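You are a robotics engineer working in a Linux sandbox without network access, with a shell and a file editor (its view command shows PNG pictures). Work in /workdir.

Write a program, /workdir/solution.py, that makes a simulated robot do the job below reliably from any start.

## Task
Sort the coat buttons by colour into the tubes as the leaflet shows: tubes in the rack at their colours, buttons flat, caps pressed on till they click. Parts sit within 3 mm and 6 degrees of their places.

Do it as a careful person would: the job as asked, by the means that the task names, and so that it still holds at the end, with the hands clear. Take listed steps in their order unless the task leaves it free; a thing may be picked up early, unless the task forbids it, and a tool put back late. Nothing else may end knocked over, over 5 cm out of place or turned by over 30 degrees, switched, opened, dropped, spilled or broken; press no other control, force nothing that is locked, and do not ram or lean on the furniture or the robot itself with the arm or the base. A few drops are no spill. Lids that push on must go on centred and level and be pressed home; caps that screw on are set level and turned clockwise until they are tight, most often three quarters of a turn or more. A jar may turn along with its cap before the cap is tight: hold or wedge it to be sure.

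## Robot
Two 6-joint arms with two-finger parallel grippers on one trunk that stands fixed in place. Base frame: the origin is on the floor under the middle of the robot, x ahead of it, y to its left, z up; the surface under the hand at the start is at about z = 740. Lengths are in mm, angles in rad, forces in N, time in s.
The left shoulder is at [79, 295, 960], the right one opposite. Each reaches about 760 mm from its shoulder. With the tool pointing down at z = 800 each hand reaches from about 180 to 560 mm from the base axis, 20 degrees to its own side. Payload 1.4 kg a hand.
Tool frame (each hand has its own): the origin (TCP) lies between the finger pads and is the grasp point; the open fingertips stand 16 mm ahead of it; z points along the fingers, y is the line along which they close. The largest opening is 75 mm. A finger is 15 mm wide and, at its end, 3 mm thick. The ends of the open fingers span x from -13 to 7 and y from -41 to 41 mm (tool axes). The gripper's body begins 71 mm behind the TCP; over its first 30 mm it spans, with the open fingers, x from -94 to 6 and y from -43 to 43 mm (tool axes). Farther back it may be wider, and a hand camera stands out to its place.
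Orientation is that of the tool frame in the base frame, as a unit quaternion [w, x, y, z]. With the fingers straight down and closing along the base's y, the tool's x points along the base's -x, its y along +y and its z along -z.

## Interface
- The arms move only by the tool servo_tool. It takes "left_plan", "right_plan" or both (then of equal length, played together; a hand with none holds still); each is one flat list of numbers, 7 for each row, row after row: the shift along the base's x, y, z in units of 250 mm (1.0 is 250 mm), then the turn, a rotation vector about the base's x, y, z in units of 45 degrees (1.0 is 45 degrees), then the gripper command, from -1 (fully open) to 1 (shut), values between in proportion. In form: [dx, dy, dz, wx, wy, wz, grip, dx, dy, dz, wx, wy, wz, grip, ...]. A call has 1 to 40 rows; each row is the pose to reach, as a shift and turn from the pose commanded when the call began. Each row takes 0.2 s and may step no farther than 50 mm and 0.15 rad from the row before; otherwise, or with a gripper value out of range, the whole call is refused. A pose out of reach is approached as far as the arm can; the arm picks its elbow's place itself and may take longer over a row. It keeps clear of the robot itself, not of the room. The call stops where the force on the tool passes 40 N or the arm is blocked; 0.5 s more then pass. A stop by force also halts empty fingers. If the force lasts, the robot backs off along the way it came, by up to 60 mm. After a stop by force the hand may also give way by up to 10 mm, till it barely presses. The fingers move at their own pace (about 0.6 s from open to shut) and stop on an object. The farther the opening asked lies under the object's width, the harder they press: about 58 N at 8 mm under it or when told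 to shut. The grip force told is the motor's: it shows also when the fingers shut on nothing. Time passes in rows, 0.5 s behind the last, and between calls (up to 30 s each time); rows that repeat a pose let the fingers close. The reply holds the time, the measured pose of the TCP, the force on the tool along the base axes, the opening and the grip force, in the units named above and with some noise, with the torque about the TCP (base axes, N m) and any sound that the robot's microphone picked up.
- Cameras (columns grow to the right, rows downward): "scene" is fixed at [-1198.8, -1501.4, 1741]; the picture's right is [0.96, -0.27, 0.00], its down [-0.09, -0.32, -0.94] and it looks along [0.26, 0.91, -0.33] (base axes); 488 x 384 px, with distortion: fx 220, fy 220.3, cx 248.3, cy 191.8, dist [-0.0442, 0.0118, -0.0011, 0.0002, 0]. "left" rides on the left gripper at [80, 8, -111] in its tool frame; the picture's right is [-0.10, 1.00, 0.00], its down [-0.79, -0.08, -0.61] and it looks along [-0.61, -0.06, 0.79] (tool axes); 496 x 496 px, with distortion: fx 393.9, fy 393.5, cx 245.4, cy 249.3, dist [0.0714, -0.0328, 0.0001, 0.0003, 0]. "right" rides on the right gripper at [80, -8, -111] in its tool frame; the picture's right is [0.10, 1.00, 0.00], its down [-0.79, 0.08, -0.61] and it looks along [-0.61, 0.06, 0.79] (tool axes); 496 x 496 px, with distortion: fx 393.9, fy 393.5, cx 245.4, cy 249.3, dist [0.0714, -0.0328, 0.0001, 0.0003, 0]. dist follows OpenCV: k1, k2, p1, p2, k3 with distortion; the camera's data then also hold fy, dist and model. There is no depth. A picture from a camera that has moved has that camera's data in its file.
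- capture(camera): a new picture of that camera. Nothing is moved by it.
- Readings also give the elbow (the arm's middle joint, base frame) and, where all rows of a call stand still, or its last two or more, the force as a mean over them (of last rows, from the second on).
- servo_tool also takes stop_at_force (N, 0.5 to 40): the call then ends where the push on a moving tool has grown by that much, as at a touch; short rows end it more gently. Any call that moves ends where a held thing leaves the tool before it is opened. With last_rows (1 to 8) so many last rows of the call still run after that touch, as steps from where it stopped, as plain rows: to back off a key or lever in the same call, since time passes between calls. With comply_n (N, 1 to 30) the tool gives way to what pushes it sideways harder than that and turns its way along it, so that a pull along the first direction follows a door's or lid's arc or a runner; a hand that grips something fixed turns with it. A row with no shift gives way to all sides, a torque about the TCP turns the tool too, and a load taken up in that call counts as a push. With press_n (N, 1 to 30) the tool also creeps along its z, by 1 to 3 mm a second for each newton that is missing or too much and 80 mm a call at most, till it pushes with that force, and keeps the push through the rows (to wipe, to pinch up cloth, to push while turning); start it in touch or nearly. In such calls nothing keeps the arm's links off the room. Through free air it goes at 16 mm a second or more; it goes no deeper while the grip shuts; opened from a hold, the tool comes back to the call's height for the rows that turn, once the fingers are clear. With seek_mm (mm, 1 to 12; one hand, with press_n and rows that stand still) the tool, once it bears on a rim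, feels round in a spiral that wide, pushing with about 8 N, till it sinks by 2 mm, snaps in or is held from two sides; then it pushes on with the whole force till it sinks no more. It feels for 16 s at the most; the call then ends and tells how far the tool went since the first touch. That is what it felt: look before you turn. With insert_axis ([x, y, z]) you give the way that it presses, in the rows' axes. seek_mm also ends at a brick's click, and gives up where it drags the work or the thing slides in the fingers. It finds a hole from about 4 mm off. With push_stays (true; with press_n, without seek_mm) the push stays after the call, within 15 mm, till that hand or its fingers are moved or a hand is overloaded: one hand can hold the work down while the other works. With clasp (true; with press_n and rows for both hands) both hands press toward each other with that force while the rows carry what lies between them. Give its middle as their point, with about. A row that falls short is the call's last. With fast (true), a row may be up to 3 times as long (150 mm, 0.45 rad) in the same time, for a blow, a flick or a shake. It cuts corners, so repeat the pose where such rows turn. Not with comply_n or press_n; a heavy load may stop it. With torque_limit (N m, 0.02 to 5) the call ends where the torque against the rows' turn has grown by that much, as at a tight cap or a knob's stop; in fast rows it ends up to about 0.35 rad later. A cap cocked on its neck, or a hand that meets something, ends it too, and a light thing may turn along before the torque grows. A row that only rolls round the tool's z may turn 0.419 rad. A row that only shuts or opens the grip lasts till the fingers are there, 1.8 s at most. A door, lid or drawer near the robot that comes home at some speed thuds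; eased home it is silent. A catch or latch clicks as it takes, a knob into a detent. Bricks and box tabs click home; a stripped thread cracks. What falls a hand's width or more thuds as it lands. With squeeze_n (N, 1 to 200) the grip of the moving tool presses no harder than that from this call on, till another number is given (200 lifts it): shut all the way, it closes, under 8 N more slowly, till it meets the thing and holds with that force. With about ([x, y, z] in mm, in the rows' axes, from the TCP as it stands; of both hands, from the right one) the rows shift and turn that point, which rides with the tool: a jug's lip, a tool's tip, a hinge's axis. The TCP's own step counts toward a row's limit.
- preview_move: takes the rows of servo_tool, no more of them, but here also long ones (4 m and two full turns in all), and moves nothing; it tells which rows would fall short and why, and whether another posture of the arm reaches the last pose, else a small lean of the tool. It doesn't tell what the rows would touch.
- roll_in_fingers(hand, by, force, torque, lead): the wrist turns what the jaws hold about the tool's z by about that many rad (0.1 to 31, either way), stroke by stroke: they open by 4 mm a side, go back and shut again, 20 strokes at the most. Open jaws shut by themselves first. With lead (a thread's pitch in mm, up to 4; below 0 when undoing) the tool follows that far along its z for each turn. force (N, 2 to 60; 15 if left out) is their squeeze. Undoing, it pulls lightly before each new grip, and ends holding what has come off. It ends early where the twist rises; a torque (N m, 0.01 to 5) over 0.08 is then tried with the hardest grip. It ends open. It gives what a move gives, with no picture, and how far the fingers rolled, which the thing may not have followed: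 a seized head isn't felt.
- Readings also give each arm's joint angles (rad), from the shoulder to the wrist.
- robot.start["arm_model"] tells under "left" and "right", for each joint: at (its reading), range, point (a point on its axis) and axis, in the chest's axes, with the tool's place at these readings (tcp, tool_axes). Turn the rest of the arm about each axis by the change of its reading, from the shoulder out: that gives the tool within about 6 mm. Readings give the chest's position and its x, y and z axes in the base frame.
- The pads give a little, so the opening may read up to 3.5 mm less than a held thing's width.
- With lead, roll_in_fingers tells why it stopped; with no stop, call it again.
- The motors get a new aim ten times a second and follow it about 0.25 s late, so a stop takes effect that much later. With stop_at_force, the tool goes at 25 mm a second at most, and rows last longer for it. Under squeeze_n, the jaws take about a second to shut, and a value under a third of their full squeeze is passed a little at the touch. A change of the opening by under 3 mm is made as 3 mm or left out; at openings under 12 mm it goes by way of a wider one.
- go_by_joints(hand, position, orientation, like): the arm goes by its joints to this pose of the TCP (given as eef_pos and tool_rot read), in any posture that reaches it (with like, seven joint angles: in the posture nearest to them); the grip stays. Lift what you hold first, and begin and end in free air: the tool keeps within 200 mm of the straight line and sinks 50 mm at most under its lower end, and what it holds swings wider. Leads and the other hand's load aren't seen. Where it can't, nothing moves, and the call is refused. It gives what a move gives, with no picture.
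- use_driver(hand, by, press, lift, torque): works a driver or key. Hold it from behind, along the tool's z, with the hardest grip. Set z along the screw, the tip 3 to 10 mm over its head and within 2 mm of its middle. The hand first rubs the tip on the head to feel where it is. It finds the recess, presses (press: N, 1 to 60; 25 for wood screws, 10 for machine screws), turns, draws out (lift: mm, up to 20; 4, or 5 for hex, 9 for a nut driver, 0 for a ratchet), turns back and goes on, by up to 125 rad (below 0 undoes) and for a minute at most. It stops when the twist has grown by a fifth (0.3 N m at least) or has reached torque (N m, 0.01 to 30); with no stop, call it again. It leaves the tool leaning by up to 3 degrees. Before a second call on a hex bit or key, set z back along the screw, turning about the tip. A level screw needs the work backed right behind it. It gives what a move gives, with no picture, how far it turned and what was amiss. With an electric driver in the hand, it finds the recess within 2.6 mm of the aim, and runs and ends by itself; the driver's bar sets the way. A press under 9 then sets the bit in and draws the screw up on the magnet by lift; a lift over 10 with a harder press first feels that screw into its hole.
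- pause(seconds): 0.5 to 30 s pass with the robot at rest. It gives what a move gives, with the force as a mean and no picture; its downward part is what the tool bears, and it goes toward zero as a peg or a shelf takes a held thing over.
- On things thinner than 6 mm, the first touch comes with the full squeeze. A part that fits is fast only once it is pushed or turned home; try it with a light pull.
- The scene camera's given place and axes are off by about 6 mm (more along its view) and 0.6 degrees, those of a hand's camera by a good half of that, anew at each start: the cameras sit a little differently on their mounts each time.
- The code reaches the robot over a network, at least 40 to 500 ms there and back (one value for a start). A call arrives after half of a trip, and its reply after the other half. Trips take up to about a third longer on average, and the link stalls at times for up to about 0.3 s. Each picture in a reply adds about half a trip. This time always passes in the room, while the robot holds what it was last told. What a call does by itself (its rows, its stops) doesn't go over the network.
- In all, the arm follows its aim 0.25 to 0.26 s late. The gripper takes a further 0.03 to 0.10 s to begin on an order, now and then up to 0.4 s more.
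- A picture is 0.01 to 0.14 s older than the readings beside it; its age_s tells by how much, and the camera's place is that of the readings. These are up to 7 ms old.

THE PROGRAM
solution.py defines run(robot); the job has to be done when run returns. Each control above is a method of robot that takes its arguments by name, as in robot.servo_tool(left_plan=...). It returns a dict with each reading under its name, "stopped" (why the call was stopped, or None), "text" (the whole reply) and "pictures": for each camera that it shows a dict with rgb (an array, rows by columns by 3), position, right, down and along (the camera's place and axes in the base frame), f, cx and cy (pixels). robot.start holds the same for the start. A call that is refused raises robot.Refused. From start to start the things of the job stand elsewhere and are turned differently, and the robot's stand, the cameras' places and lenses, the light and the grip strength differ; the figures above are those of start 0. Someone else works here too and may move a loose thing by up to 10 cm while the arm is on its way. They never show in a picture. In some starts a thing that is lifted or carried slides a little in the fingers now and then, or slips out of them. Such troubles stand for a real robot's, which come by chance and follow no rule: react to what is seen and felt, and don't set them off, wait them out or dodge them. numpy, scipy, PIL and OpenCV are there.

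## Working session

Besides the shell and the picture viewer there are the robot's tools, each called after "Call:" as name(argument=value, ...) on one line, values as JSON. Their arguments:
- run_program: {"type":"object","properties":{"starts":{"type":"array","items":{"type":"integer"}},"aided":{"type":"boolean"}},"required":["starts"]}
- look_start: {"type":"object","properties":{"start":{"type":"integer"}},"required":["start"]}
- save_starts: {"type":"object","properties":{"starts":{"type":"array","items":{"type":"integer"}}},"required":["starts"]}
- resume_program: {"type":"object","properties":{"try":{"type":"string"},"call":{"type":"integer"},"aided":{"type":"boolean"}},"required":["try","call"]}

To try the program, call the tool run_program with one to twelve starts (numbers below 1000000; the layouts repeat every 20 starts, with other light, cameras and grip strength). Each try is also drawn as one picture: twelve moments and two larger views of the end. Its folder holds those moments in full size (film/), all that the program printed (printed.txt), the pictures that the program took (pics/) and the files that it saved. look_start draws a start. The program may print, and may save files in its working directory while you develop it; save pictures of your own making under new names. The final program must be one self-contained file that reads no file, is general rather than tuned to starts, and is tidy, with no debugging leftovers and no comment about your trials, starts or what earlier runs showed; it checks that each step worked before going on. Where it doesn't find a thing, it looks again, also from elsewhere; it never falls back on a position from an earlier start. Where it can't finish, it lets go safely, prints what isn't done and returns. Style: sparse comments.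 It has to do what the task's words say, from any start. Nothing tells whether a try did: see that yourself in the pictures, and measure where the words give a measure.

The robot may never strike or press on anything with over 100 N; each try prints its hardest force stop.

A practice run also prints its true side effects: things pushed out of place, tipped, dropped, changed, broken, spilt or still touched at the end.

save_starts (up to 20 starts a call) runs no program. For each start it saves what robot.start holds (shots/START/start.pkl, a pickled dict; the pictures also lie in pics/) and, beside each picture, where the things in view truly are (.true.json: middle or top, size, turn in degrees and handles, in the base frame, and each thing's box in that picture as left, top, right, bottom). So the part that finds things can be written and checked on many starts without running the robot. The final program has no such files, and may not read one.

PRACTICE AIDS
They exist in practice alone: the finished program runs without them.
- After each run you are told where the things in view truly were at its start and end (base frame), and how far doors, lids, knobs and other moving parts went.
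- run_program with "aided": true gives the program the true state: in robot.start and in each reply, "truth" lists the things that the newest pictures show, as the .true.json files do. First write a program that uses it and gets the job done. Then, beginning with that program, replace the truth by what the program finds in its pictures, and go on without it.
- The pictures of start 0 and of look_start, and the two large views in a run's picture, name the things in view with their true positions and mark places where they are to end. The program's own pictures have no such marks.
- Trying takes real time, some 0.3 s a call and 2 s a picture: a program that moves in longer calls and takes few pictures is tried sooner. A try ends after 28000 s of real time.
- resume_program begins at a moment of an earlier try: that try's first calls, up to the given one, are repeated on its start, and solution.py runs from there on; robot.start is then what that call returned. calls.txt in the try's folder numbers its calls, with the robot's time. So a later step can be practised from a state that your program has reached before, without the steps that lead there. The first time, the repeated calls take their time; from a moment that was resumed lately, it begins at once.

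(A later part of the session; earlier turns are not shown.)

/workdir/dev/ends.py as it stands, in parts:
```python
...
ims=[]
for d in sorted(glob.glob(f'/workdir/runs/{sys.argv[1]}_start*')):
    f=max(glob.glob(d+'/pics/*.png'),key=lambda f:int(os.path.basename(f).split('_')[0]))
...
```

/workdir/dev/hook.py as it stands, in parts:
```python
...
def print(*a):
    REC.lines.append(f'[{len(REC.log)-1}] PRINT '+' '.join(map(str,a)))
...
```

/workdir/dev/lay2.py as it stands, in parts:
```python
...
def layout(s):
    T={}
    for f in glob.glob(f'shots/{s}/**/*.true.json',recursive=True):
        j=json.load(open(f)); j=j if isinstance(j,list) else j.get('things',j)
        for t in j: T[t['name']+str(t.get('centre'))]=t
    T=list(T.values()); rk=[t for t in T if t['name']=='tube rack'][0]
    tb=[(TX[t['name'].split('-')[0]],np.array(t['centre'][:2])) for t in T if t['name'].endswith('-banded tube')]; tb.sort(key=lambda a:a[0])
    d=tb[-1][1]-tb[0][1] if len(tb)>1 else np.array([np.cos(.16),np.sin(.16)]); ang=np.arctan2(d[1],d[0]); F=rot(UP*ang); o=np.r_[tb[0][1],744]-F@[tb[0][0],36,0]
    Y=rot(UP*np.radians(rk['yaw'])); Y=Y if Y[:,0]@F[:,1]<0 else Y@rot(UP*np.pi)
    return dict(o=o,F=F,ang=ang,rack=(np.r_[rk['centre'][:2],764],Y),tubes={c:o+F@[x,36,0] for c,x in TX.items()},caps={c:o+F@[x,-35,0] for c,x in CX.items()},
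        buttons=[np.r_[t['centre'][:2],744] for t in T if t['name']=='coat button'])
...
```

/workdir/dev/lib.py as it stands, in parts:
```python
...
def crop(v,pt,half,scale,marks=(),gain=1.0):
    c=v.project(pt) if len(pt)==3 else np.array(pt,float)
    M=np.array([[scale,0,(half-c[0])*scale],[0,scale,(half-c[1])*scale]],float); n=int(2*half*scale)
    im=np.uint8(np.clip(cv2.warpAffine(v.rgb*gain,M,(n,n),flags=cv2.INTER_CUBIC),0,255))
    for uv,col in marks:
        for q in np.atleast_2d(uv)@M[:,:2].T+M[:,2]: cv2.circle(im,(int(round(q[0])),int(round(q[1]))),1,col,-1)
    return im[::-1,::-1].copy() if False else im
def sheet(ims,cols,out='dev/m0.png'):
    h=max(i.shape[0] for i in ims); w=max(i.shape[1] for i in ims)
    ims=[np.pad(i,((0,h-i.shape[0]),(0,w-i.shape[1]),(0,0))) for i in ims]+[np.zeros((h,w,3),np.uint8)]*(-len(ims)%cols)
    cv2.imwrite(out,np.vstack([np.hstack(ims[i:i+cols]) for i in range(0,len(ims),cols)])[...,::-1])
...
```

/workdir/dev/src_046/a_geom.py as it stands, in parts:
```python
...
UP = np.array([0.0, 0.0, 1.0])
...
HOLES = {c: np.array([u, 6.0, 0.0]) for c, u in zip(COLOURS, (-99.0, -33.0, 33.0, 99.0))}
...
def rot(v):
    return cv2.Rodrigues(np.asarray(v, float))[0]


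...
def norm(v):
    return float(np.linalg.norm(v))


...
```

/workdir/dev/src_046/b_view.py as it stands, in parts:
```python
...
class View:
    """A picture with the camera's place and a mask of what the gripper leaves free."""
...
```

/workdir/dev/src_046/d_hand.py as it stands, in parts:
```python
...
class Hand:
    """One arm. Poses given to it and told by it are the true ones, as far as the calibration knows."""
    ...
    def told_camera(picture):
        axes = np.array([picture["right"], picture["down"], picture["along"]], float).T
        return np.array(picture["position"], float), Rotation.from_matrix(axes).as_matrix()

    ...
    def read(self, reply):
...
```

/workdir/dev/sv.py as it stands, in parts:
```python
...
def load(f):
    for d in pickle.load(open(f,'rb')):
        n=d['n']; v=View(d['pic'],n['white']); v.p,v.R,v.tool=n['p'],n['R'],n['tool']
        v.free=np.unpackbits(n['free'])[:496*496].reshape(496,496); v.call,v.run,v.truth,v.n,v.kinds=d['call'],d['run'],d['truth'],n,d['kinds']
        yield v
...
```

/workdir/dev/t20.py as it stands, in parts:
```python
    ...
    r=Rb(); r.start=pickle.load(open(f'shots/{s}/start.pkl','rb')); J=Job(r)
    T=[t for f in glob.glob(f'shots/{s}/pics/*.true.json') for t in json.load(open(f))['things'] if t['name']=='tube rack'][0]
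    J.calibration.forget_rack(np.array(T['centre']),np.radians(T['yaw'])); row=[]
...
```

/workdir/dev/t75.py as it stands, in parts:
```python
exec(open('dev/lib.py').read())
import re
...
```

View /workdir/dev/m0.png

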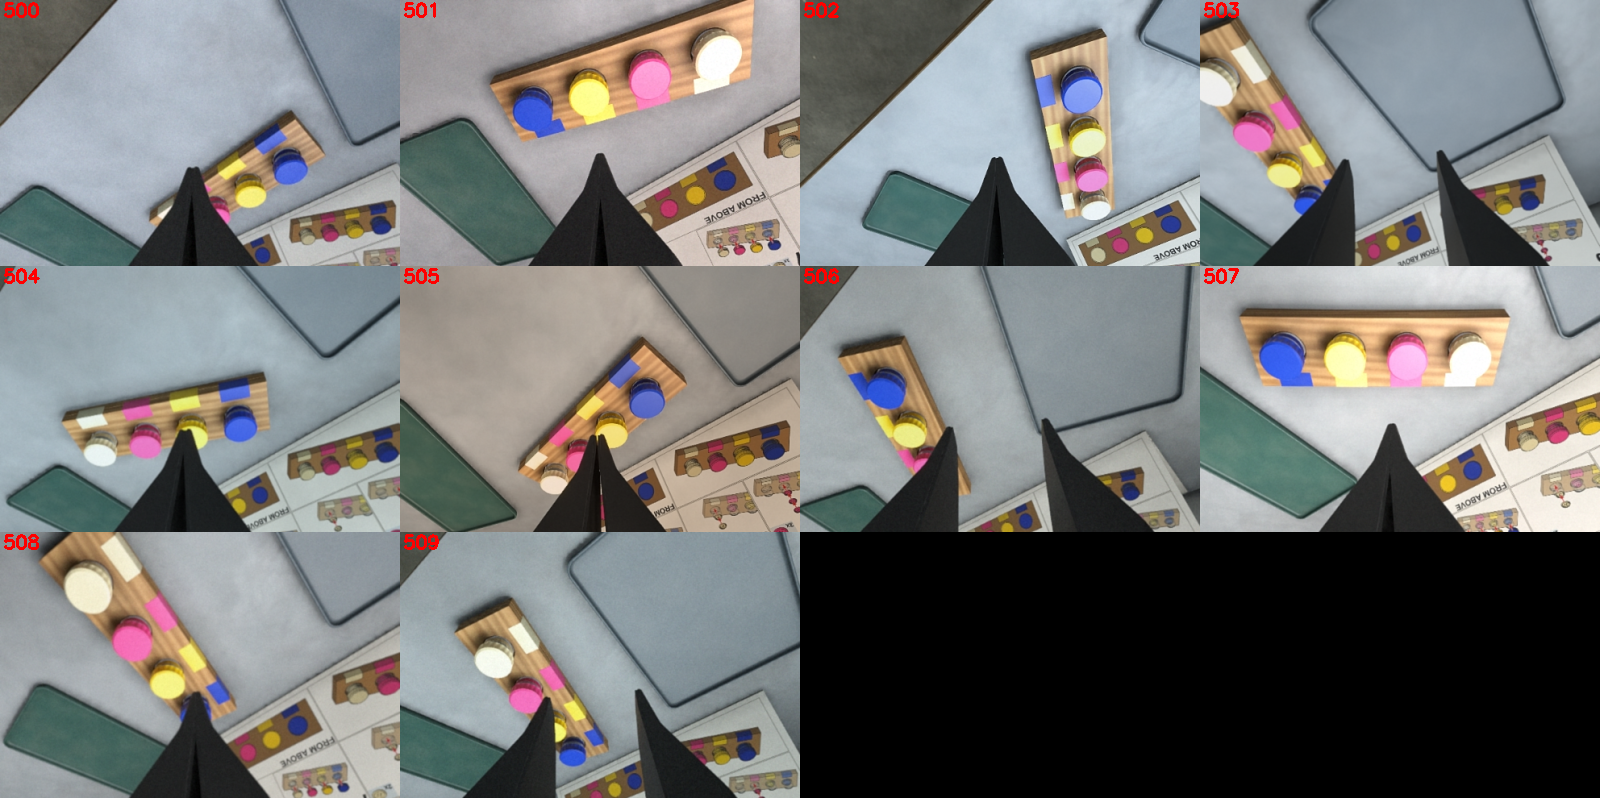

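```bash
cd /workdir; cat > dev/visits.py <<'E'
exec(open('dev/lib.py').read())
import json
RACKS={0:(520,23,-86),1:(380,105,67),2:(507,105,-24),3:(326,-89,161),4:(430,-36,-120),5:(437,3,-81),6:(380,-101,-27),7:(359,63,49),8:(345,8,170),9:(411,-43,168)}
for s in range(10,20):
    T=[t for f in glob.glob(f'shots/{s}/pics/*.true.json') for t in (lambda j:j if isinstance(j,list) else j.get('things',[]))(json.load(open(f))) if t['name']=='tube rack']
    if T: RACKS[s]=(*T[0].get('centre',T[0].get('middle'))[:2],T[0].get('yaw',T[0].get('turn')))
rows=[];S=int(sys.argv[2])
for d in [d for d in sorted(glob.glob(f'runs/{sys.argv[1]}_start*')) if len(sys.argv)<4 or d[-3:] in sys.argv[3:]]:
    x,y,a=RACKS[int(d.split('start')[-1])%20]; holes={c:np.array([x,y,775.])+rot(UP*np.radians(a))@h for c,h in HOLES.items()}
    seq=[]
    for f in sorted(glob.glob(d+'/pics/*t.json'),key=lambda f:int(os.path.basename(f).split('_')[0])):
        j=json.load(open(f)); p,R=Hand.told_camera(j); ray=R@[0,-0.17,1]; tip=p+ray/norm(ray)*147
        c=min(holes,key=lambda c:norm((holes[c]-tip)[:2])); c=c if norm((holes[c]-tip)[:2])<33 and tip[2]<870 else None
        if seq and seq[-1][0]==c: seq[-1]=(c,f,j,seq[-1][3]+1)
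        else: seq.append((c,f,j,1))
    ims=[]
    for c,f,j,n in seq:
        if c and n>1:
            v=View(dict(j,rgb=cv2.imread(f[:-4]+'png')[...,::-1]),np.ones(3)); v.p,v.R=Hand.told_camera(j)
            im=cv2.resize(crop(v,holes[c],80,1),(S,S),interpolation=cv2.INTER_AREA); cv2.putText(im,c[:2] if ims else d[-3:],(1,10),0,.4,(255,0,0),1); ims.append(im)
    print(d[-3:],len(ims),end='; '); N=1600//S
    rows+=ims+[np.zeros((S,S,3),np.uint8)]*(-len(ims)%N)
sheet(rows,N)
E
python3 dev/visits.py 046 76
```

```text
500 19; 501 19; 502 20; 503 20; 504 21; 505 20; 506 20; 507 20; 508 19; 509 20; 
```

View /workdir/dev/m0.png

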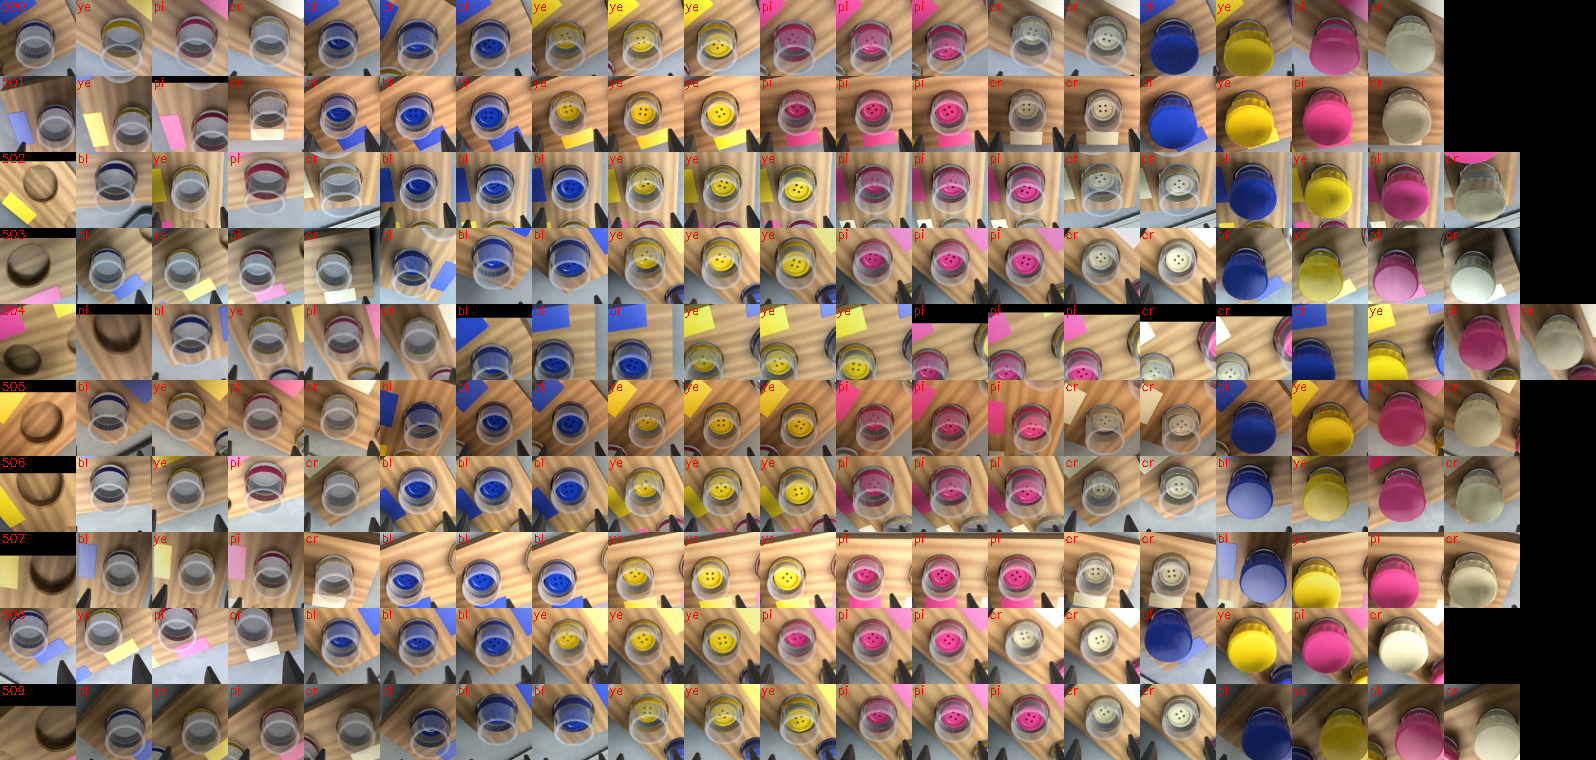

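Call:
run_program(starts=[510,511,512,513,514,515,516,517,518,519])

```text
start 510: the program ran to its end; ended at 1793 s after 1538 calls; force stops 0; side effects: none; picture: runs/047_start510/film.png
truly, at the start (base frame, mm): tube rack middle [539.0, 46.0, 752.0], turned -73.0 degrees; coat button middle [455.0, 370.0, 747.0], turned -32.0 degrees; coat button middle [546.0, 323.0, 747.0], turned -83.0 degrees; coat button middle [405.0, 257.0, 747.0], turned -83.0 degrees; yellow-banded tube middle [444.0, -204.0, 763.0], turned -81.0 degrees; coat button middle [574.0, 382.0, 747.0], turned -40.0 degrees; coat button middle [401.0, 368.0, 747.0], turned -30.0 degrees; coat button middle [516.0, 377.0, 747.0], turned -64.0 degrees; tube cap middle [526.0, -264.0, 751.0], turned -81.0 degrees; tube cap middle [668.0, -242.0, 751.0], turned -81.0 degrees; tube cap middle [455.0, -275.0, 751.0], turned -81.0 degrees; tube cap middle [597.0, -253.0, 751.0], turned -81.0 degrees; coat button tray middle [488.0, 318.0, 746.0], turned -87.0 degrees; tube tray middle [556.0, -224.0, 746.0], turned -81.0 degrees
truly, at the end (base frame, mm): tube rack middle [540.0, 46.0, 752.0], turned -73.0 degrees; blue-banded tube middle [517.0, 142.0, 771.0], turned -21.0 degrees; coat button middle [516.0, 143.0, 759.0], turned -104.0 degrees; coat button middle [518.0, 142.0, 765.0], turned -78.0 degrees; yellow-banded tube middle [536.0, 79.0, 771.0], turned -28.0 degrees; coat button middle [535.0, 79.0, 771.0], turned 69.0 degrees; coat button middle [536.0, 79.0, 759.0], turned -78.0 degrees; pink-banded tube middle [555.0, 16.0, 771.0], turned -59.0 degrees; coat button middle [554.0, 15.0, 771.0], turned -83.0 degrees; coat button middle [555.0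, 15.0, 759.0], turned -56.0 degrees; tube cap middle [517.0, 142.0, 788.0], turned -5.0 degrees; tube cap middle [536.0, 79.0, 788.0], turned -46.0 degrees; tube cap middle [555.0, 16.0, 788.0], turned -50.0 degrees; tube cap middle [575.0, -47.0, 788.0], turned -59.0 degrees; coat button tray middle [493.0, 321.0, 746.0], turned -86.0 degrees
Trouble: the yellow button slipped out of the fingers
Trouble: the yellow button is not in its tube
Trouble: the fingers did not get hold of the yellow button
Trouble: the fingers did not get hold of the yellow button
Done.

start 511: the program ran to its end; ended at 1560 s after 1251 calls; force stops 0; side effects: none; picture: runs/047_start511/film.png
truly, at the start (base frame, mm): tube rack middle [418.0, -94.0, 752.0], turned 21.0 degrees; blue-banded tube middle [443.0, -288.0, 763.0], turned -100.0 degrees; coat button middle [399.0, 173.0, 747.0], turned -34.0 degrees; coat button middle [489.0, 122.0, 747.0], turned -85.0 degrees; yellow-banded tube middle [301.0, -263.0, 763.0], turned -100.0 degrees; coat button middle [519.0, 180.0, 747.0], turned -43.0 degrees; coat button middle [464.0, 63.0, 747.0], turned -6.0 degrees; pink-banded tube middle [514.0, -300.0, 763.0], turned -100.0 degrees; coat button middle [345.0, 173.0, 747.0], turned -32.0 degrees; coat button middle [517.0, 67.0, 747.0], turned -44.0 degrees; cream-banded tube middle [372.0, -275.0, 763.0], turned -100.0 degrees; coat button middle [461.0, 177.0, 747.0], turned -67.0 degrees; tube cap middle [360.0, -345.0, 751.0], turned -100.0 degrees; tube cap middle [502.0, -370.0, 751.0], turned -100.0 degrees; tube cap middle [289.0, -332.0, 751.0], turned -100.0 degrees; tube cap middle [431.0, -357.0, 751.0], turned -100.0 degrees
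truly, at the end (base frame, mm): tube rack middle [418.0, -94.0, 752.0], turned 21.0 degrees; blue-banded tube middle [324.0, -125.0, 771.0], turned -65.0 degrees; coat button middle [322.0, -126.0, 771.0], turned -69.0 degrees; coat button middle [323.0, -126.0, 765.0], turned -123.0 degrees; coat button middle [324.0, -125.0, 759.0], turned -103.0 degrees; yellow-banded tube middle [385.0, -101.0, 771.0], turned -75.0 degrees; coat button middle [385.0, -102.0, 765.0], turned -64.0 degrees; coat button middle [385.0, -101.0, 759.0], turned -50.0 degrees; pink-banded tube middle [447.0, -77.0, 771.0], turned -68.0 degrees; coat button middle [446.0, -77.0, 759.0], turned -57.0 degrees; cream-banded tube middle [508.0, -53.0, 771.0], turned -75.0 degrees; coat button middle [508.0, -53.0, 759.0], turned -93.0 degrees; coat button middle [508.0, -53.0, 765.0], turned 127.0 degrees; tube cap middle [324.0, -125.0, 788.0], turned -54.0 degrees; tube cap middle [385.0, -101.0, 788.0], turned -57.0 degrees; tube cap middle [447.0, -77.0, 788.0], turned -24.0 degrees
Done.

start 512: the program ran to its end; ended at 1348 s after 1197 calls; force stops 0; side effects: none; picture: runs/047_start512/film.png
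truly, at the start (base frame, mm): tube rack middle [469.0, -7.0, 752.0], turned 167.0 degrees; blue-banded tube middle [457.0, -265.0, 763.0], turned -88.0 degrees; coat button middle [405.0, 265.0, 747.0], turned -40.0 degrees; coat button middle [489.0, 205.0, 747.0], turned -91.0 degrees; coat button middle [340.0, 160.0, 747.0], turned -92.0 degrees; yellow-banded tube middle [313.0, -270.0, 763.0], turned -88.0 degrees; coat button middle [525.0, 260.0, 747.0], turned -48.0 degrees; coat button middle [373.0, 212.0, 747.0], turned -53.0 degrees; coat button middle [458.0, 149.0, 747.0], turned -12.0 degrees; pink-banded tube middle [529.0, -263.0, 763.0], turned -88.0 degrees; coat button middle [351.0, 271.0, 747.0], turned -38.0 degrees; coat button middle [430.0, 210.0, 747.0], turned -49.0 degrees; coat button middle [511.0, 147.0, 747.0], turned -50.0 degrees; cream-banded tube middle [385.0, -268.0, 763.0], turned -88.0 degrees; coat button middle [467.0, 263.0, 747.0], turned -73.0 degrees; coat button middle [399.0, 152.0, 747.0], turned -94.0 degrees
truly, at the end (base frame, mm): tube rack middle [469.0, -7.0, 752.0], turned 167.0 degrees; blue-banded tube middle [565.0, -34.0, 771.0], turned -68.0 degrees; coat button middle [566.0, -34.0, 771.0], turned -106.0 degrees; coat button middle [564.0, -35.0, 765.0], turned -142.0 degrees; yellow-banded tube middle [500.0, -20.0, 771.0], turned -62.0 degrees; coat button middle [500.0, -21.0, 759.0], turned -75.0 degrees; coat button middle [500.0, -21.0, 765.0], turned -68.0 degrees; pink-banded tube middle [435.0, -6.0, 771.0], turned -56.0 degrees; coat button middle [435.0, -5.0, 759.0], turned -76.0 degrees; coat button middle [435.0, -6.0, 765.0], turned -71.0 degrees; cream-banded tube middle [371.0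, 8.0, 771.0], turned -48.0 degrees; coat button middle [370.0, 8.0, 765.0], turned -143.0 degrees; tube cap middle [565.0, -34.0, 788.0], turned -53.0 degrees; tube cap middle [500.0, -20.0, 788.0], turned -51.0 degrees; tube cap middle [435.0, -6.0, 788.0], turned -40.0 degrees; tube cap middle [371.0, 8.0, 788.0], turned -37.0 degrees
Trouble: the yellow button slipped out of the fingers
Done.

start 513: the program ran to its end; ended at 1232 s after 1114 calls; force stops 0; side effects: none; picture: runs/047_start513/film.png
truly, at the start (base frame, mm): tube rack middle [445.0, -32.0, 752.0], turned 139.0 degrees; blue-banded tube middle [450.0, -327.0, 763.0], turned -115.0 degrees; coat button middle [372.0, 297.0, 747.0], turned -49.0 degrees; coat button middle [445.0, 225.0, 747.0], turned -100.0 degrees; yellow-banded tube middle [319.0, -267.0, 763.0], turned -115.0 degrees; coat button middle [490.0, 273.0, 747.0], turned -58.0 degrees; coat button middle [332.0, 249.0, 747.0], turned -62.0 degrees; coat button middle [406.0, 174.0, 747.0], turned -21.0 degrees; coat button middle [320.0, 311.0, 747.0], turned -47.0 degrees; coat button middle [388.0, 239.0, 747.0], turned -58.0 degrees; coat button middle [459.0, 164.0, 747.0], turned -59.0 degrees; cream-banded tube middle [385.0, -297.0, 763.0], turned -115.0 degrees; coat button middle [433.0, 285.0, 747.0], turned -82.0 degrees; coat button middle [349.0, 186.0, 747.0], turned -103.0 degrees; tube cap middle [355.0, -361.0, 751.0], turned -115.0 degrees; tube cap middle [485.0, -422.0, 751.0], turned -115.0 degrees
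truly, at the end (base frame, mm): tube rack middle [445.0, -33.0, 752.0], turned 139.0 degrees; yellow-banded tube middle [466.0, -59.0, 771.0], turned -89.0 degrees; coat button middle [465.0, -60.0, 765.0], turned -95.0 degrees; coat button middle [466.0, -60.0, 771.0], turned -43.0 degrees; pink-banded tube middle [416.0, -16.0, 771.0], turned -66.0 degrees; coat button middle [416.0, -18.0, 765.0], turned -109.0 degrees; cream-banded tube middle [366.0, 27.0, 771.0], turned -70.0 degrees; tube cap middle [466.0, -59.0, 788.0], turned -68.0 degrees; tube cap middle [416.0, -16.0, 788.0], turned -85.0 degrees; tube cap middle [366.0, 27.0, 788.0], turned -53.0 degrees; coat button tray middle [389.0, 237.0, 746.0], turned -104.0 degrees; tube tray middle [402.0, -345.0, 746.0], turned -115.0 degrees
Done.

start 514: the program ran to its end; ended at 1702 s after 1470 calls; force stops 0; side effects: none; picture: runs/047_start514/film.png
truly, at the start (base frame, mm): tube rack middle [402.0, 24.0, 752.0], turned -78.0 degrees; blue-banded tube middle [360.0, -221.0, 763.0], turned -84.0 degrees; coat button middle [380.0, 305.0, 747.0], turned -91.0 degrees; coat button middle [417.0, 359.0, 747.0], turned -49.0 degrees; coat button middle [350.0, 249.0, 747.0], turned -12.0 degrees; pink-banded tube middle [432.0, -214.0, 763.0], turned -84.0 degrees; coat button middle [322.0, 309.0, 747.0], turned -49.0 degrees; coat button middle [403.0, 247.0, 747.0], turned -50.0 degrees; cream-banded tube middle [288.0, -228.0, 763.0], turned -84.0 degrees; coat button middle [359.0, 362.0, 747.0], turned -73.0 degrees; coat button middle [291.0, 252.0, 747.0], turned -94.0 degrees; tube cap middle [295.0, -299.0, 751.0], turned -84.0 degrees; tube cap middle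 [439.0, -285.0, 751.0], turned -84.0 degrees; tube cap middle [224.0, -306.0, 751.0], turned -84.0 degrees; tube cap middle [367.0, -292.0, 751.0], turned -84.0 degrees; coat button tray middle [323.0, 308.0, 746.0], turned -95.0 degrees
truly, at the end (base frame, mm): tube rack middle [402.0, 24.0, 752.0], turned -78.0 degrees; blue-banded tube middle [388.0, 123.0, 771.0], turned -47.0 degrees; yellow-banded tube middle [401.0, 58.0, 771.0], turned -55.0 degrees; pink-banded tube middle [415.0, -7.0, 771.0], turned -57.0 degrees; coat button middle [416.0, -8.0, 765.0], turned -154.0 degrees; coat button middle [414.0, -8.0, 759.0], turned -95.0 degrees; cream-banded tube middle [428.0, -72.0, 771.0], turned -67.0 degrees; coat button middle [429.0, -73.0, 765.0], turned -71.0 degrees; tube cap middle [388.0, 123.0, 788.0], turned -84.0 degrees; tube cap middle [439.0, -285.0, 751.0], turned -84.0 degrees; tube cap middle [415.0, -7.0, 788.0], turned -75.0 degrees; tube cap middle [428.0, -72.0, 788.0], turned -52.0 degrees; coat button tray middle [323.0, 308.0, 746.0], turned -95.0 degrees; tube tray middle [328.0, -261.0, 746.0], turned -84.0 degrees; leaflet middle [631.0, 60.0, 873.0], turned -89.0 degrees
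Trouble: the yellow tube slipped out of the fingers
Trouble: no loose yellow tube is to be seen within reach
Trouble: no loose yellow tube is to be seen within reach
Trouble: no loose yellow tube is to be seen within reach
Trouble: no loose yellow tube is to be seen within reach
Trouble: no loose yellow tube is to be seen within reach
Trouble: no loose yellow tube is to be seen within reach
Not done: the yellow tube is not in the rack; the yellow tube has 0 of its 3 buttons; the yellow cap has not clicked

start 515: the program ran to its end; ended at 1238 s after 1117 calls; force stops 0; side effects: none; picture: runs/047_start515/film.png
truly, at the start (base frame, mm): tube rack middle [406.0, 55.0, 752.0], turned 7.0 degrees; blue-banded tube middle [440.0, -117.0, 763.0], turned -84.0 degrees; coat button middle [394.0, 419.0, 747.0], turned -33.0 degrees; coat button middle [484.0, 369.0, 747.0], turned -84.0 degrees; coat button middle [342.0, 307.0, 747.0], turned -85.0 degrees; yellow-banded tube middle [297.0, -133.0, 763.0], turned -84.0 degrees; coat button middle [513.0, 428.0, 747.0], turned -42.0 degrees; coat button middle [368.0, 362.0, 747.0], turned -46.0 degrees; coat button middle [460.0, 310.0, 747.0], turned -5.0 degrees; pink-banded tube middle [511.0, -110.0, 763.0], turned -84.0 degrees; coat button middle [340.0, 418.0, 747.0], turned -31.0 degrees; coat button middle [425.0, 367.0, 747.0], turned -42.0 degrees; coat button middle [513.0, 314.0, 747.0], turned -43.0 degrees; cream-banded tube middle [368.0, -125.0, 763.0], turned -84.0 degrees; coat button middle [456.0, 424.0, 747.0], turned -66.0 degrees; coat button middle [401.0, 306.0, 747.0], turned -87.0 degrees
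truly, at the end (base frame, mm): tube rack middle [405.0, 55.0, 752.0], turned 7.0 degrees; blue-banded tube middle [306.0, 49.0, 771.0], turned -53.0 degrees; yellow-banded tube middle [372.0, 57.0, 771.0], turned -67.0 degrees; pink-banded tube middle [437.0, 65.0, 771.0], turned -64.0 degrees; coat button middle [437.0, 64.0, 765.0], turned -65.0 degrees; cream-banded tube middle [502.0, 74.0, 771.0], turned -55.0 degrees; coat button middle [503.0, 74.0, 765.0], turned -109.0 degrees; tube cap middle [306.0, 49.0, 788.0], turned -47.0 degrees; tube cap middle [372.0, 57.0, 788.0], turned -50.0 degrees; tube cap middle [437.0, 65.0, 788.0], turned -81.0 degrees; tube cap middle [502.0, 74.0, 788.0], turned -59.0 degrees; coat button tray middle [426.0, 369.0, 746.0], turned -88.0 degrees; tube tray middle [408.0, -157.0, 746.0], turned -84.0 degrees; leaflet middle [698.0, 31.0, 873.0], turned -90.0 degrees
Done.

start 516: the program ran to its end; ended at 1451 s after 1071 calls; force stops 0; side effects: none; picture: runs/047_start516/film.png
truly, at the start (base frame, mm): tube rack middle [408.0, 93.0, 752.0], turned -89.0 degrees; blue-banded tube middle [418.0, -136.0, 763.0], turned -86.0 degrees; coat button middle [341.0, 439.0, 747.0], turned -37.0 degrees; coat button middle [427.0, 383.0, 747.0], turned -88.0 degrees; coat button middle [280.0, 331.0, 747.0], turned -89.0 degrees; yellow-banded tube middle [274.0, -145.0, 763.0], turned -86.0 degrees; coat button middle [460.0, 439.0, 747.0], turned -46.0 degrees; coat button middle [311.0, 384.0, 747.0], turned -50.0 degrees; coat button middle [399.0, 325.0, 747.0], turned -10.0 degrees; coat button middle [287.0, 442.0, 747.0], turned -36.0 degrees; coat button middle [368.0, 385.0,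 747.0], turned -46.0 degrees; coat button middle [452.0, 326.0, 747.0], turned -48.0 degrees; cream-banded tube middle [346.0, -140.0, 763.0], turned -86.0 degrees; coat button middle [403.0, 439.0, 747.0], turned -70.0 degrees; coat button middle [340.0, 326.0, 747.0], turned -91.0 degrees; tube cap middle [351.0, -211.0, 751.0], turned -86.0 degrees
truly, at the end (base frame, mm): tube rack middle [408.0, 93.0, 752.0], turned -89.0 degrees; blue-banded tube middle [413.0, 192.0, 771.0], turned -51.0 degrees; coat button middle [413.0, 193.0, 765.0], turned -120.0 degrees; yellow-banded tube middle [413.0, 126.0, 771.0], turned -49.0 degrees; coat button middle [413.0, 127.0, 759.0], turned -31.0 degrees; pink-banded tube middle [415.0, 60.0, 771.0], turned -62.0 degrees; coat button middle [416.0, 59.0, 765.0], turned -83.0 degrees; cream-banded tube middle [416.0, -6.0, 771.0], turned -75.0 degrees; coat button middle [417.0, -6.0, 765.0], turned -142.0 degrees; tube cap middle [413.0, 192.0, 788.0], turned -18.0 degrees; tube cap middle [413.0, 126.0, 788.0], turned -48.0 degrees; tube cap middle [415.0, 60.0, 788.0], turned -96.0 degrees; tube cap middle [416.0, -6.0, 788.0], turned -61.0 degrees; coat button tray middle [369.0, 383.0, 746.0], turned -92.0 degrees; tube tray middle [384.0, -174.0, 746.0], turned -86.0 degrees; leaflet middle [647.0, 153.0, 873.0], turned -90.0 degrees
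Trouble: the fingers did not get hold of the cream button
Done.

start 517: the program ran to its end; ended at 1401 s after 1361 calls; force stops 0; side effects: none; picture: runs/047_start517/film.png
truly, at the start (base frame, mm): tube rack middle [509.0, 59.0, 752.0], turned 107.0 degrees; coat button middle [406.0, 387.0, 747.0], turned -32.0 degrees; coat button middle [356.0, 274.0, 747.0], turned -84.0 degrees; yellow-banded tube middle [429.0, -172.0, 763.0], turned -93.0 degrees; coat button middle [525.0, 398.0, 747.0], turned -41.0 degrees; coat button middle [382.0, 330.0, 747.0], turned -45.0 degrees; coat button middle [352.0, 385.0, 747.0], turned -30.0 degrees; cream-banded tube middle [501.0, -176.0, 763.0], turned -93.0 degrees; coat button middle [468.0, 393.0, 747.0], turned -65.0 degrees; coat button middle [416.0, 274.0, 747.0], turned -86.0 degrees; tube cap middle [642.0, -254.0, 751.0], turned -93.0 degrees; tube cap middle [426.0, -243.0, 751.0], turned -93.0 degrees; tube cap middle [570.0, -250.0, 751.0], turned -93.0 degrees; tube tray middle [535.0, -213.0, 746.0], turned -93.0 degrees; coat button tray middle [440.0, 335.0, 746.0], turned -87.0 degrees
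truly, at the end (base frame, mm): tube rack middle [509.0, 58.0, 752.0], turned 107.0 degrees; yellow-banded tube middle [514.0, 25.0, 771.0], turned -75.0 degrees; coat button middle [513.0, 25.0, 759.0], turned -80.0 degrees; coat button middle [515.0, 26.0, 765.0], turned -28.0 degrees; pink-banded tube middle [494.0, 88.0, 771.0], turned -60.0 degrees; coat button middle [493.0, 87.0, 765.0], turned -70.0 degrees; coat button middle [493.0, 89.0, 759.0], turned -64.0 degrees; cream-banded tube middle [475.0, 151.0, 771.0], turned -23.0 degrees; coat button middle [475.0, 152.0, 765.0], turned -92.0 degrees; tube cap middle [514.0, 25.0, 788.0], turned -60.0 degrees; tube cap middle [494.0, 88.0, 788.0], turned -58.0 degrees; tube cap middle [475.0, 151.0, 788.0], turned -14.0 degrees; coat button tray middle [455.0, 336.0, 746.0], turned -87.0 degrees
Trouble: the fingers did not get hold of the blue button
Trouble: the fingers did not get hold of the blue button
Done.

start 518: the program ran to its end; ended at 1510 s after 1361 calls; force stops 0; side effects: none; picture: runs/047_start518/film.png
truly, at the start (base frame, mm): tube rack middle [485.0, -85.0, 752.0], turned -139.0 degrees; blue-banded tube middle [497.0, -357.0, 763.0], turned -112.0 degrees; coat button middle [426.0, 220.0, 747.0], turned -38.0 degrees; coat button middle [511.0, 162.0, 747.0], turned -89.0 degrees; yellow-banded tube middle [364.0, -303.0, 763.0], turned -112.0 degrees; coat button middle [395.0, 165.0, 747.0], turned -51.0 degrees; coat button middle [482.0, 105.0, 747.0], turned -11.0 degrees; pink-banded tube middle [564.0, -384.0, 763.0], turned -112.0 degrees; coat button middle [372.0, 224.0, 747.0], turned -37.0 degrees; coat button middle [452.0, 165.0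, 747.0], turned -47.0 degrees; coat button middle [535.0, 104.0, 747.0], turned -49.0 degrees; cream-banded tube middle [430.0, -330.0, 763.0], turned -112.0 degrees; tube cap middle [404.0, -396.0, 751.0], turned -112.0 degrees; tube cap middle [537.0, -450.0, 751.0], turned -112.0 degrees; tube cap middle [337.0, -369.0, 751.0], turned -112.0 degrees; tube cap middle [470.0, -423.0, 751.0], turned -112.0 degrees
truly, at the end (base frame, mm): tube rack middle [485.0, -85.0, 752.0], turned -139.0 degrees; blue-banded tube middle [565.0, -24.0, 771.0], turned -77.0 degrees; coat button middle [564.0, -24.0, 771.0], turned -141.0 degrees; coat button middle [564.0, -25.0, 759.0], turned -120.0 degrees; yellow-banded tube middle [514.0, -68.0, 771.0], turned -78.0 degrees; coat button middle [513.0, -69.0, 759.0], turned -76.0 degrees; coat button middle [514.0, -68.0, 771.0], turned -69.0 degrees; coat button middle [514.0, -68.0, 765.0], turned -12.0 degrees; pink-banded tube middle [465.0, -111.0, 771.0], turned -76.0 degrees; cream-banded tube middle [414.0, -155.0, 771.0], turned -81.0 degrees; coat button middle [414.0, -154.0, 765.0], turned -112.0 degrees; coat button middle [413.0, -154.0, 759.0], turned -133.0 degrees; tube cap middle [565.0, -24.0, 788.0], turned -67.0 degrees; tube cap middle [514.0, -68.0, 788.0], turned -67.0 degrees; tube cap middle [465.0, -111.0, 788.0], turned -71.0 degrees; tube cap middle [414.0, -155.0, 788.0], turned -72.0 degrees
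Done.

start 519: the program ran to its end; ended at 1751 s after 1504 calls; force stops 0; side effects: none; picture: runs/047_start519/film.png
truly, at the start (base frame, mm): tube rack middle [459.0, -75.0, 752.0], turned -95.0 degrees; blue-banded tube middle [447.0, -343.0, 763.0], turned -106.0 degrees; coat button middle [356.0, 250.0, 747.0], turned -36.0 degrees; coat button middle [443.0, 196.0, 747.0], turned -87.0 degrees; coat button middle [298.0, 141.0, 747.0], turned -88.0 degrees; yellow-banded tube middle [308.0, -302.0, 763.0], turned -106.0 degrees; coat button middle [476.0, 253.0, 747.0], turned -45.0 degrees; coat button middle [327.0, 194.0, 747.0], turned -49.0 degrees; coat button middle [417.0, 138.0, 747.0], turned -8.0 degrees; pink-banded tube middle [516.0, -363.0, 763.0], turned -106.0 degrees; coat button middle [302.0, 252.0, 747.0], turned -34.0 degrees; coat button middle [384.0, 196.0, 747.0], turned -45.0 degrees; coat button middle [470.0, 139.0, 747.0], turned -46.0 degrees; cream-banded tube middle [377.0, -322.0, 763.0], turned -106.0 degrees; coat button middle [418.0, 252.0, 747.0], turned -69.0 degrees; coat button middle [357.0, 137.0, 747.0], turned -90.0 degrees
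truly, at the end (base frame, mm): tube rack middle [459.0, -75.0, 752.0], turned -95.0 degrees; blue-banded tube middle [474.0, 24.0, 771.0], turned -59.0 degrees; coat button middle [475.0, 23.0, 765.0], turned -107.0 degrees; yellow-banded tube middle [467.0, -43.0, 771.0], turned -71.0 degrees; coat button middle [467.0, -43.0, 765.0], turned -24.0 degrees; pink-banded tube middle [460.0, -109.0, 775.0], turned -73.0 degrees; coat button middle [387.0, 199.0, 747.0], turned -45.0 degrees; coat button middle [472.0, 142.0, 747.0], turned -46.0 degrees; cream-banded tube middle [457.0, -175.0, 771.0], turned -84.0 degrees; coat button middle [457.0, -175.0, 765.0], turned -149.0 degrees; coat button middle [457.0, -176.0, 759.0], turned -129.0 degrees; tube cap middle [474.0, 24.0, 788.0], turned -50.0 degrees; tube cap middle [467.0, -43.0, 788.0], turned -57.0 degrees; tube cap middle [289.0, -371.0, 751.0], turned -106.0 degrees; tube cap middle [457.0, -175.0, 788.0], turned -71.0 degrees; coat button tray middle [388.0, 198.0, 746.0], turned -91.0 degrees
Trouble: the pink tube does not stand in its hole
Trouble: no loose pink tube is to be seen within reach
Trouble: no loose pink tube is to be seen within reach
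Trouble: no loose pink tube is to be seen within reach
Trouble: no loose pink tube is to be seen within reach
Trouble: no loose pink tube is to be seen within reach
Trouble: no loose pink tube is to be seen within reach
Not done: the pink tube is not in the rack; the pink tube has 0 of its 3 buttons; the pink cap has not clicked
```

```bash
cd /workdir; for s in 514 519; do ls runs/047_start$s/pics | grep png | sort -n | awk -F_ '$1>95 && $1<260' | sed 's/.png//;s/_right/r/;s/_left/l/' | tr '\n' ' '; echo; done; cat > dev/pics.py <<'E'
import sys,glob,cv2,numpy as np,os
run,size,cols=sys.argv[1],int(sys.argv[2]),int(sys.argv[3]); a,b=int(sys.argv[4]),int(sys.argv[5]); ims=[]
for f in sorted(glob.glob(f'/workdir/runs/{run}/pics/*.png'),key=lambda f:int(os.path.basename(f).split('_')[0])):
    n=int(os.path.basename(f).split('_')[0])
    if a<=n<=b:
        im=cv2.resize(cv2.imread(f)[20:330,93:403],(size,size),interpolation=cv2.INTER_AREA); cv2.putText(im,str(n),(3,16),0,.55,(0,0,255),2); ims.append(im)
ims+=[np.zeros_like(ims[0])]*(-len(ims)%cols)
cv2.imwrite('/workdir/dev/'+(sys.argv[6] if len(sys.argv)>6 else 'm0')+'.png',np.vstack([np.hstack(ims[i:i+cols]) for i in range(0,len(ims),cols)]))
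E
python3 dev/pics.py 047_start514 200 8 100 185 m0; python3 dev/pics.py 047_start519 200 8 130 215 m1
```

```text
100r 104r 116r 120r 136r 143r 146r 177l 180l 193l 204r 208r 210r 212r 215r 217r 219r 221r 224r 226r 228r 230r 232r 236l 238l 240l 242l 244l 247l 249l 251l 253l 255l 258l 
103r 107r 122r 125r 131r 137r 141r 151r 157r 165r 170r 175r 178r 191r 195r 207r 210r 213r 217r 219r 221r 223r 226r 228r 231r 233r 236r 238r 240r 242r 245r 249l 251l 254l 256l 258l 
```

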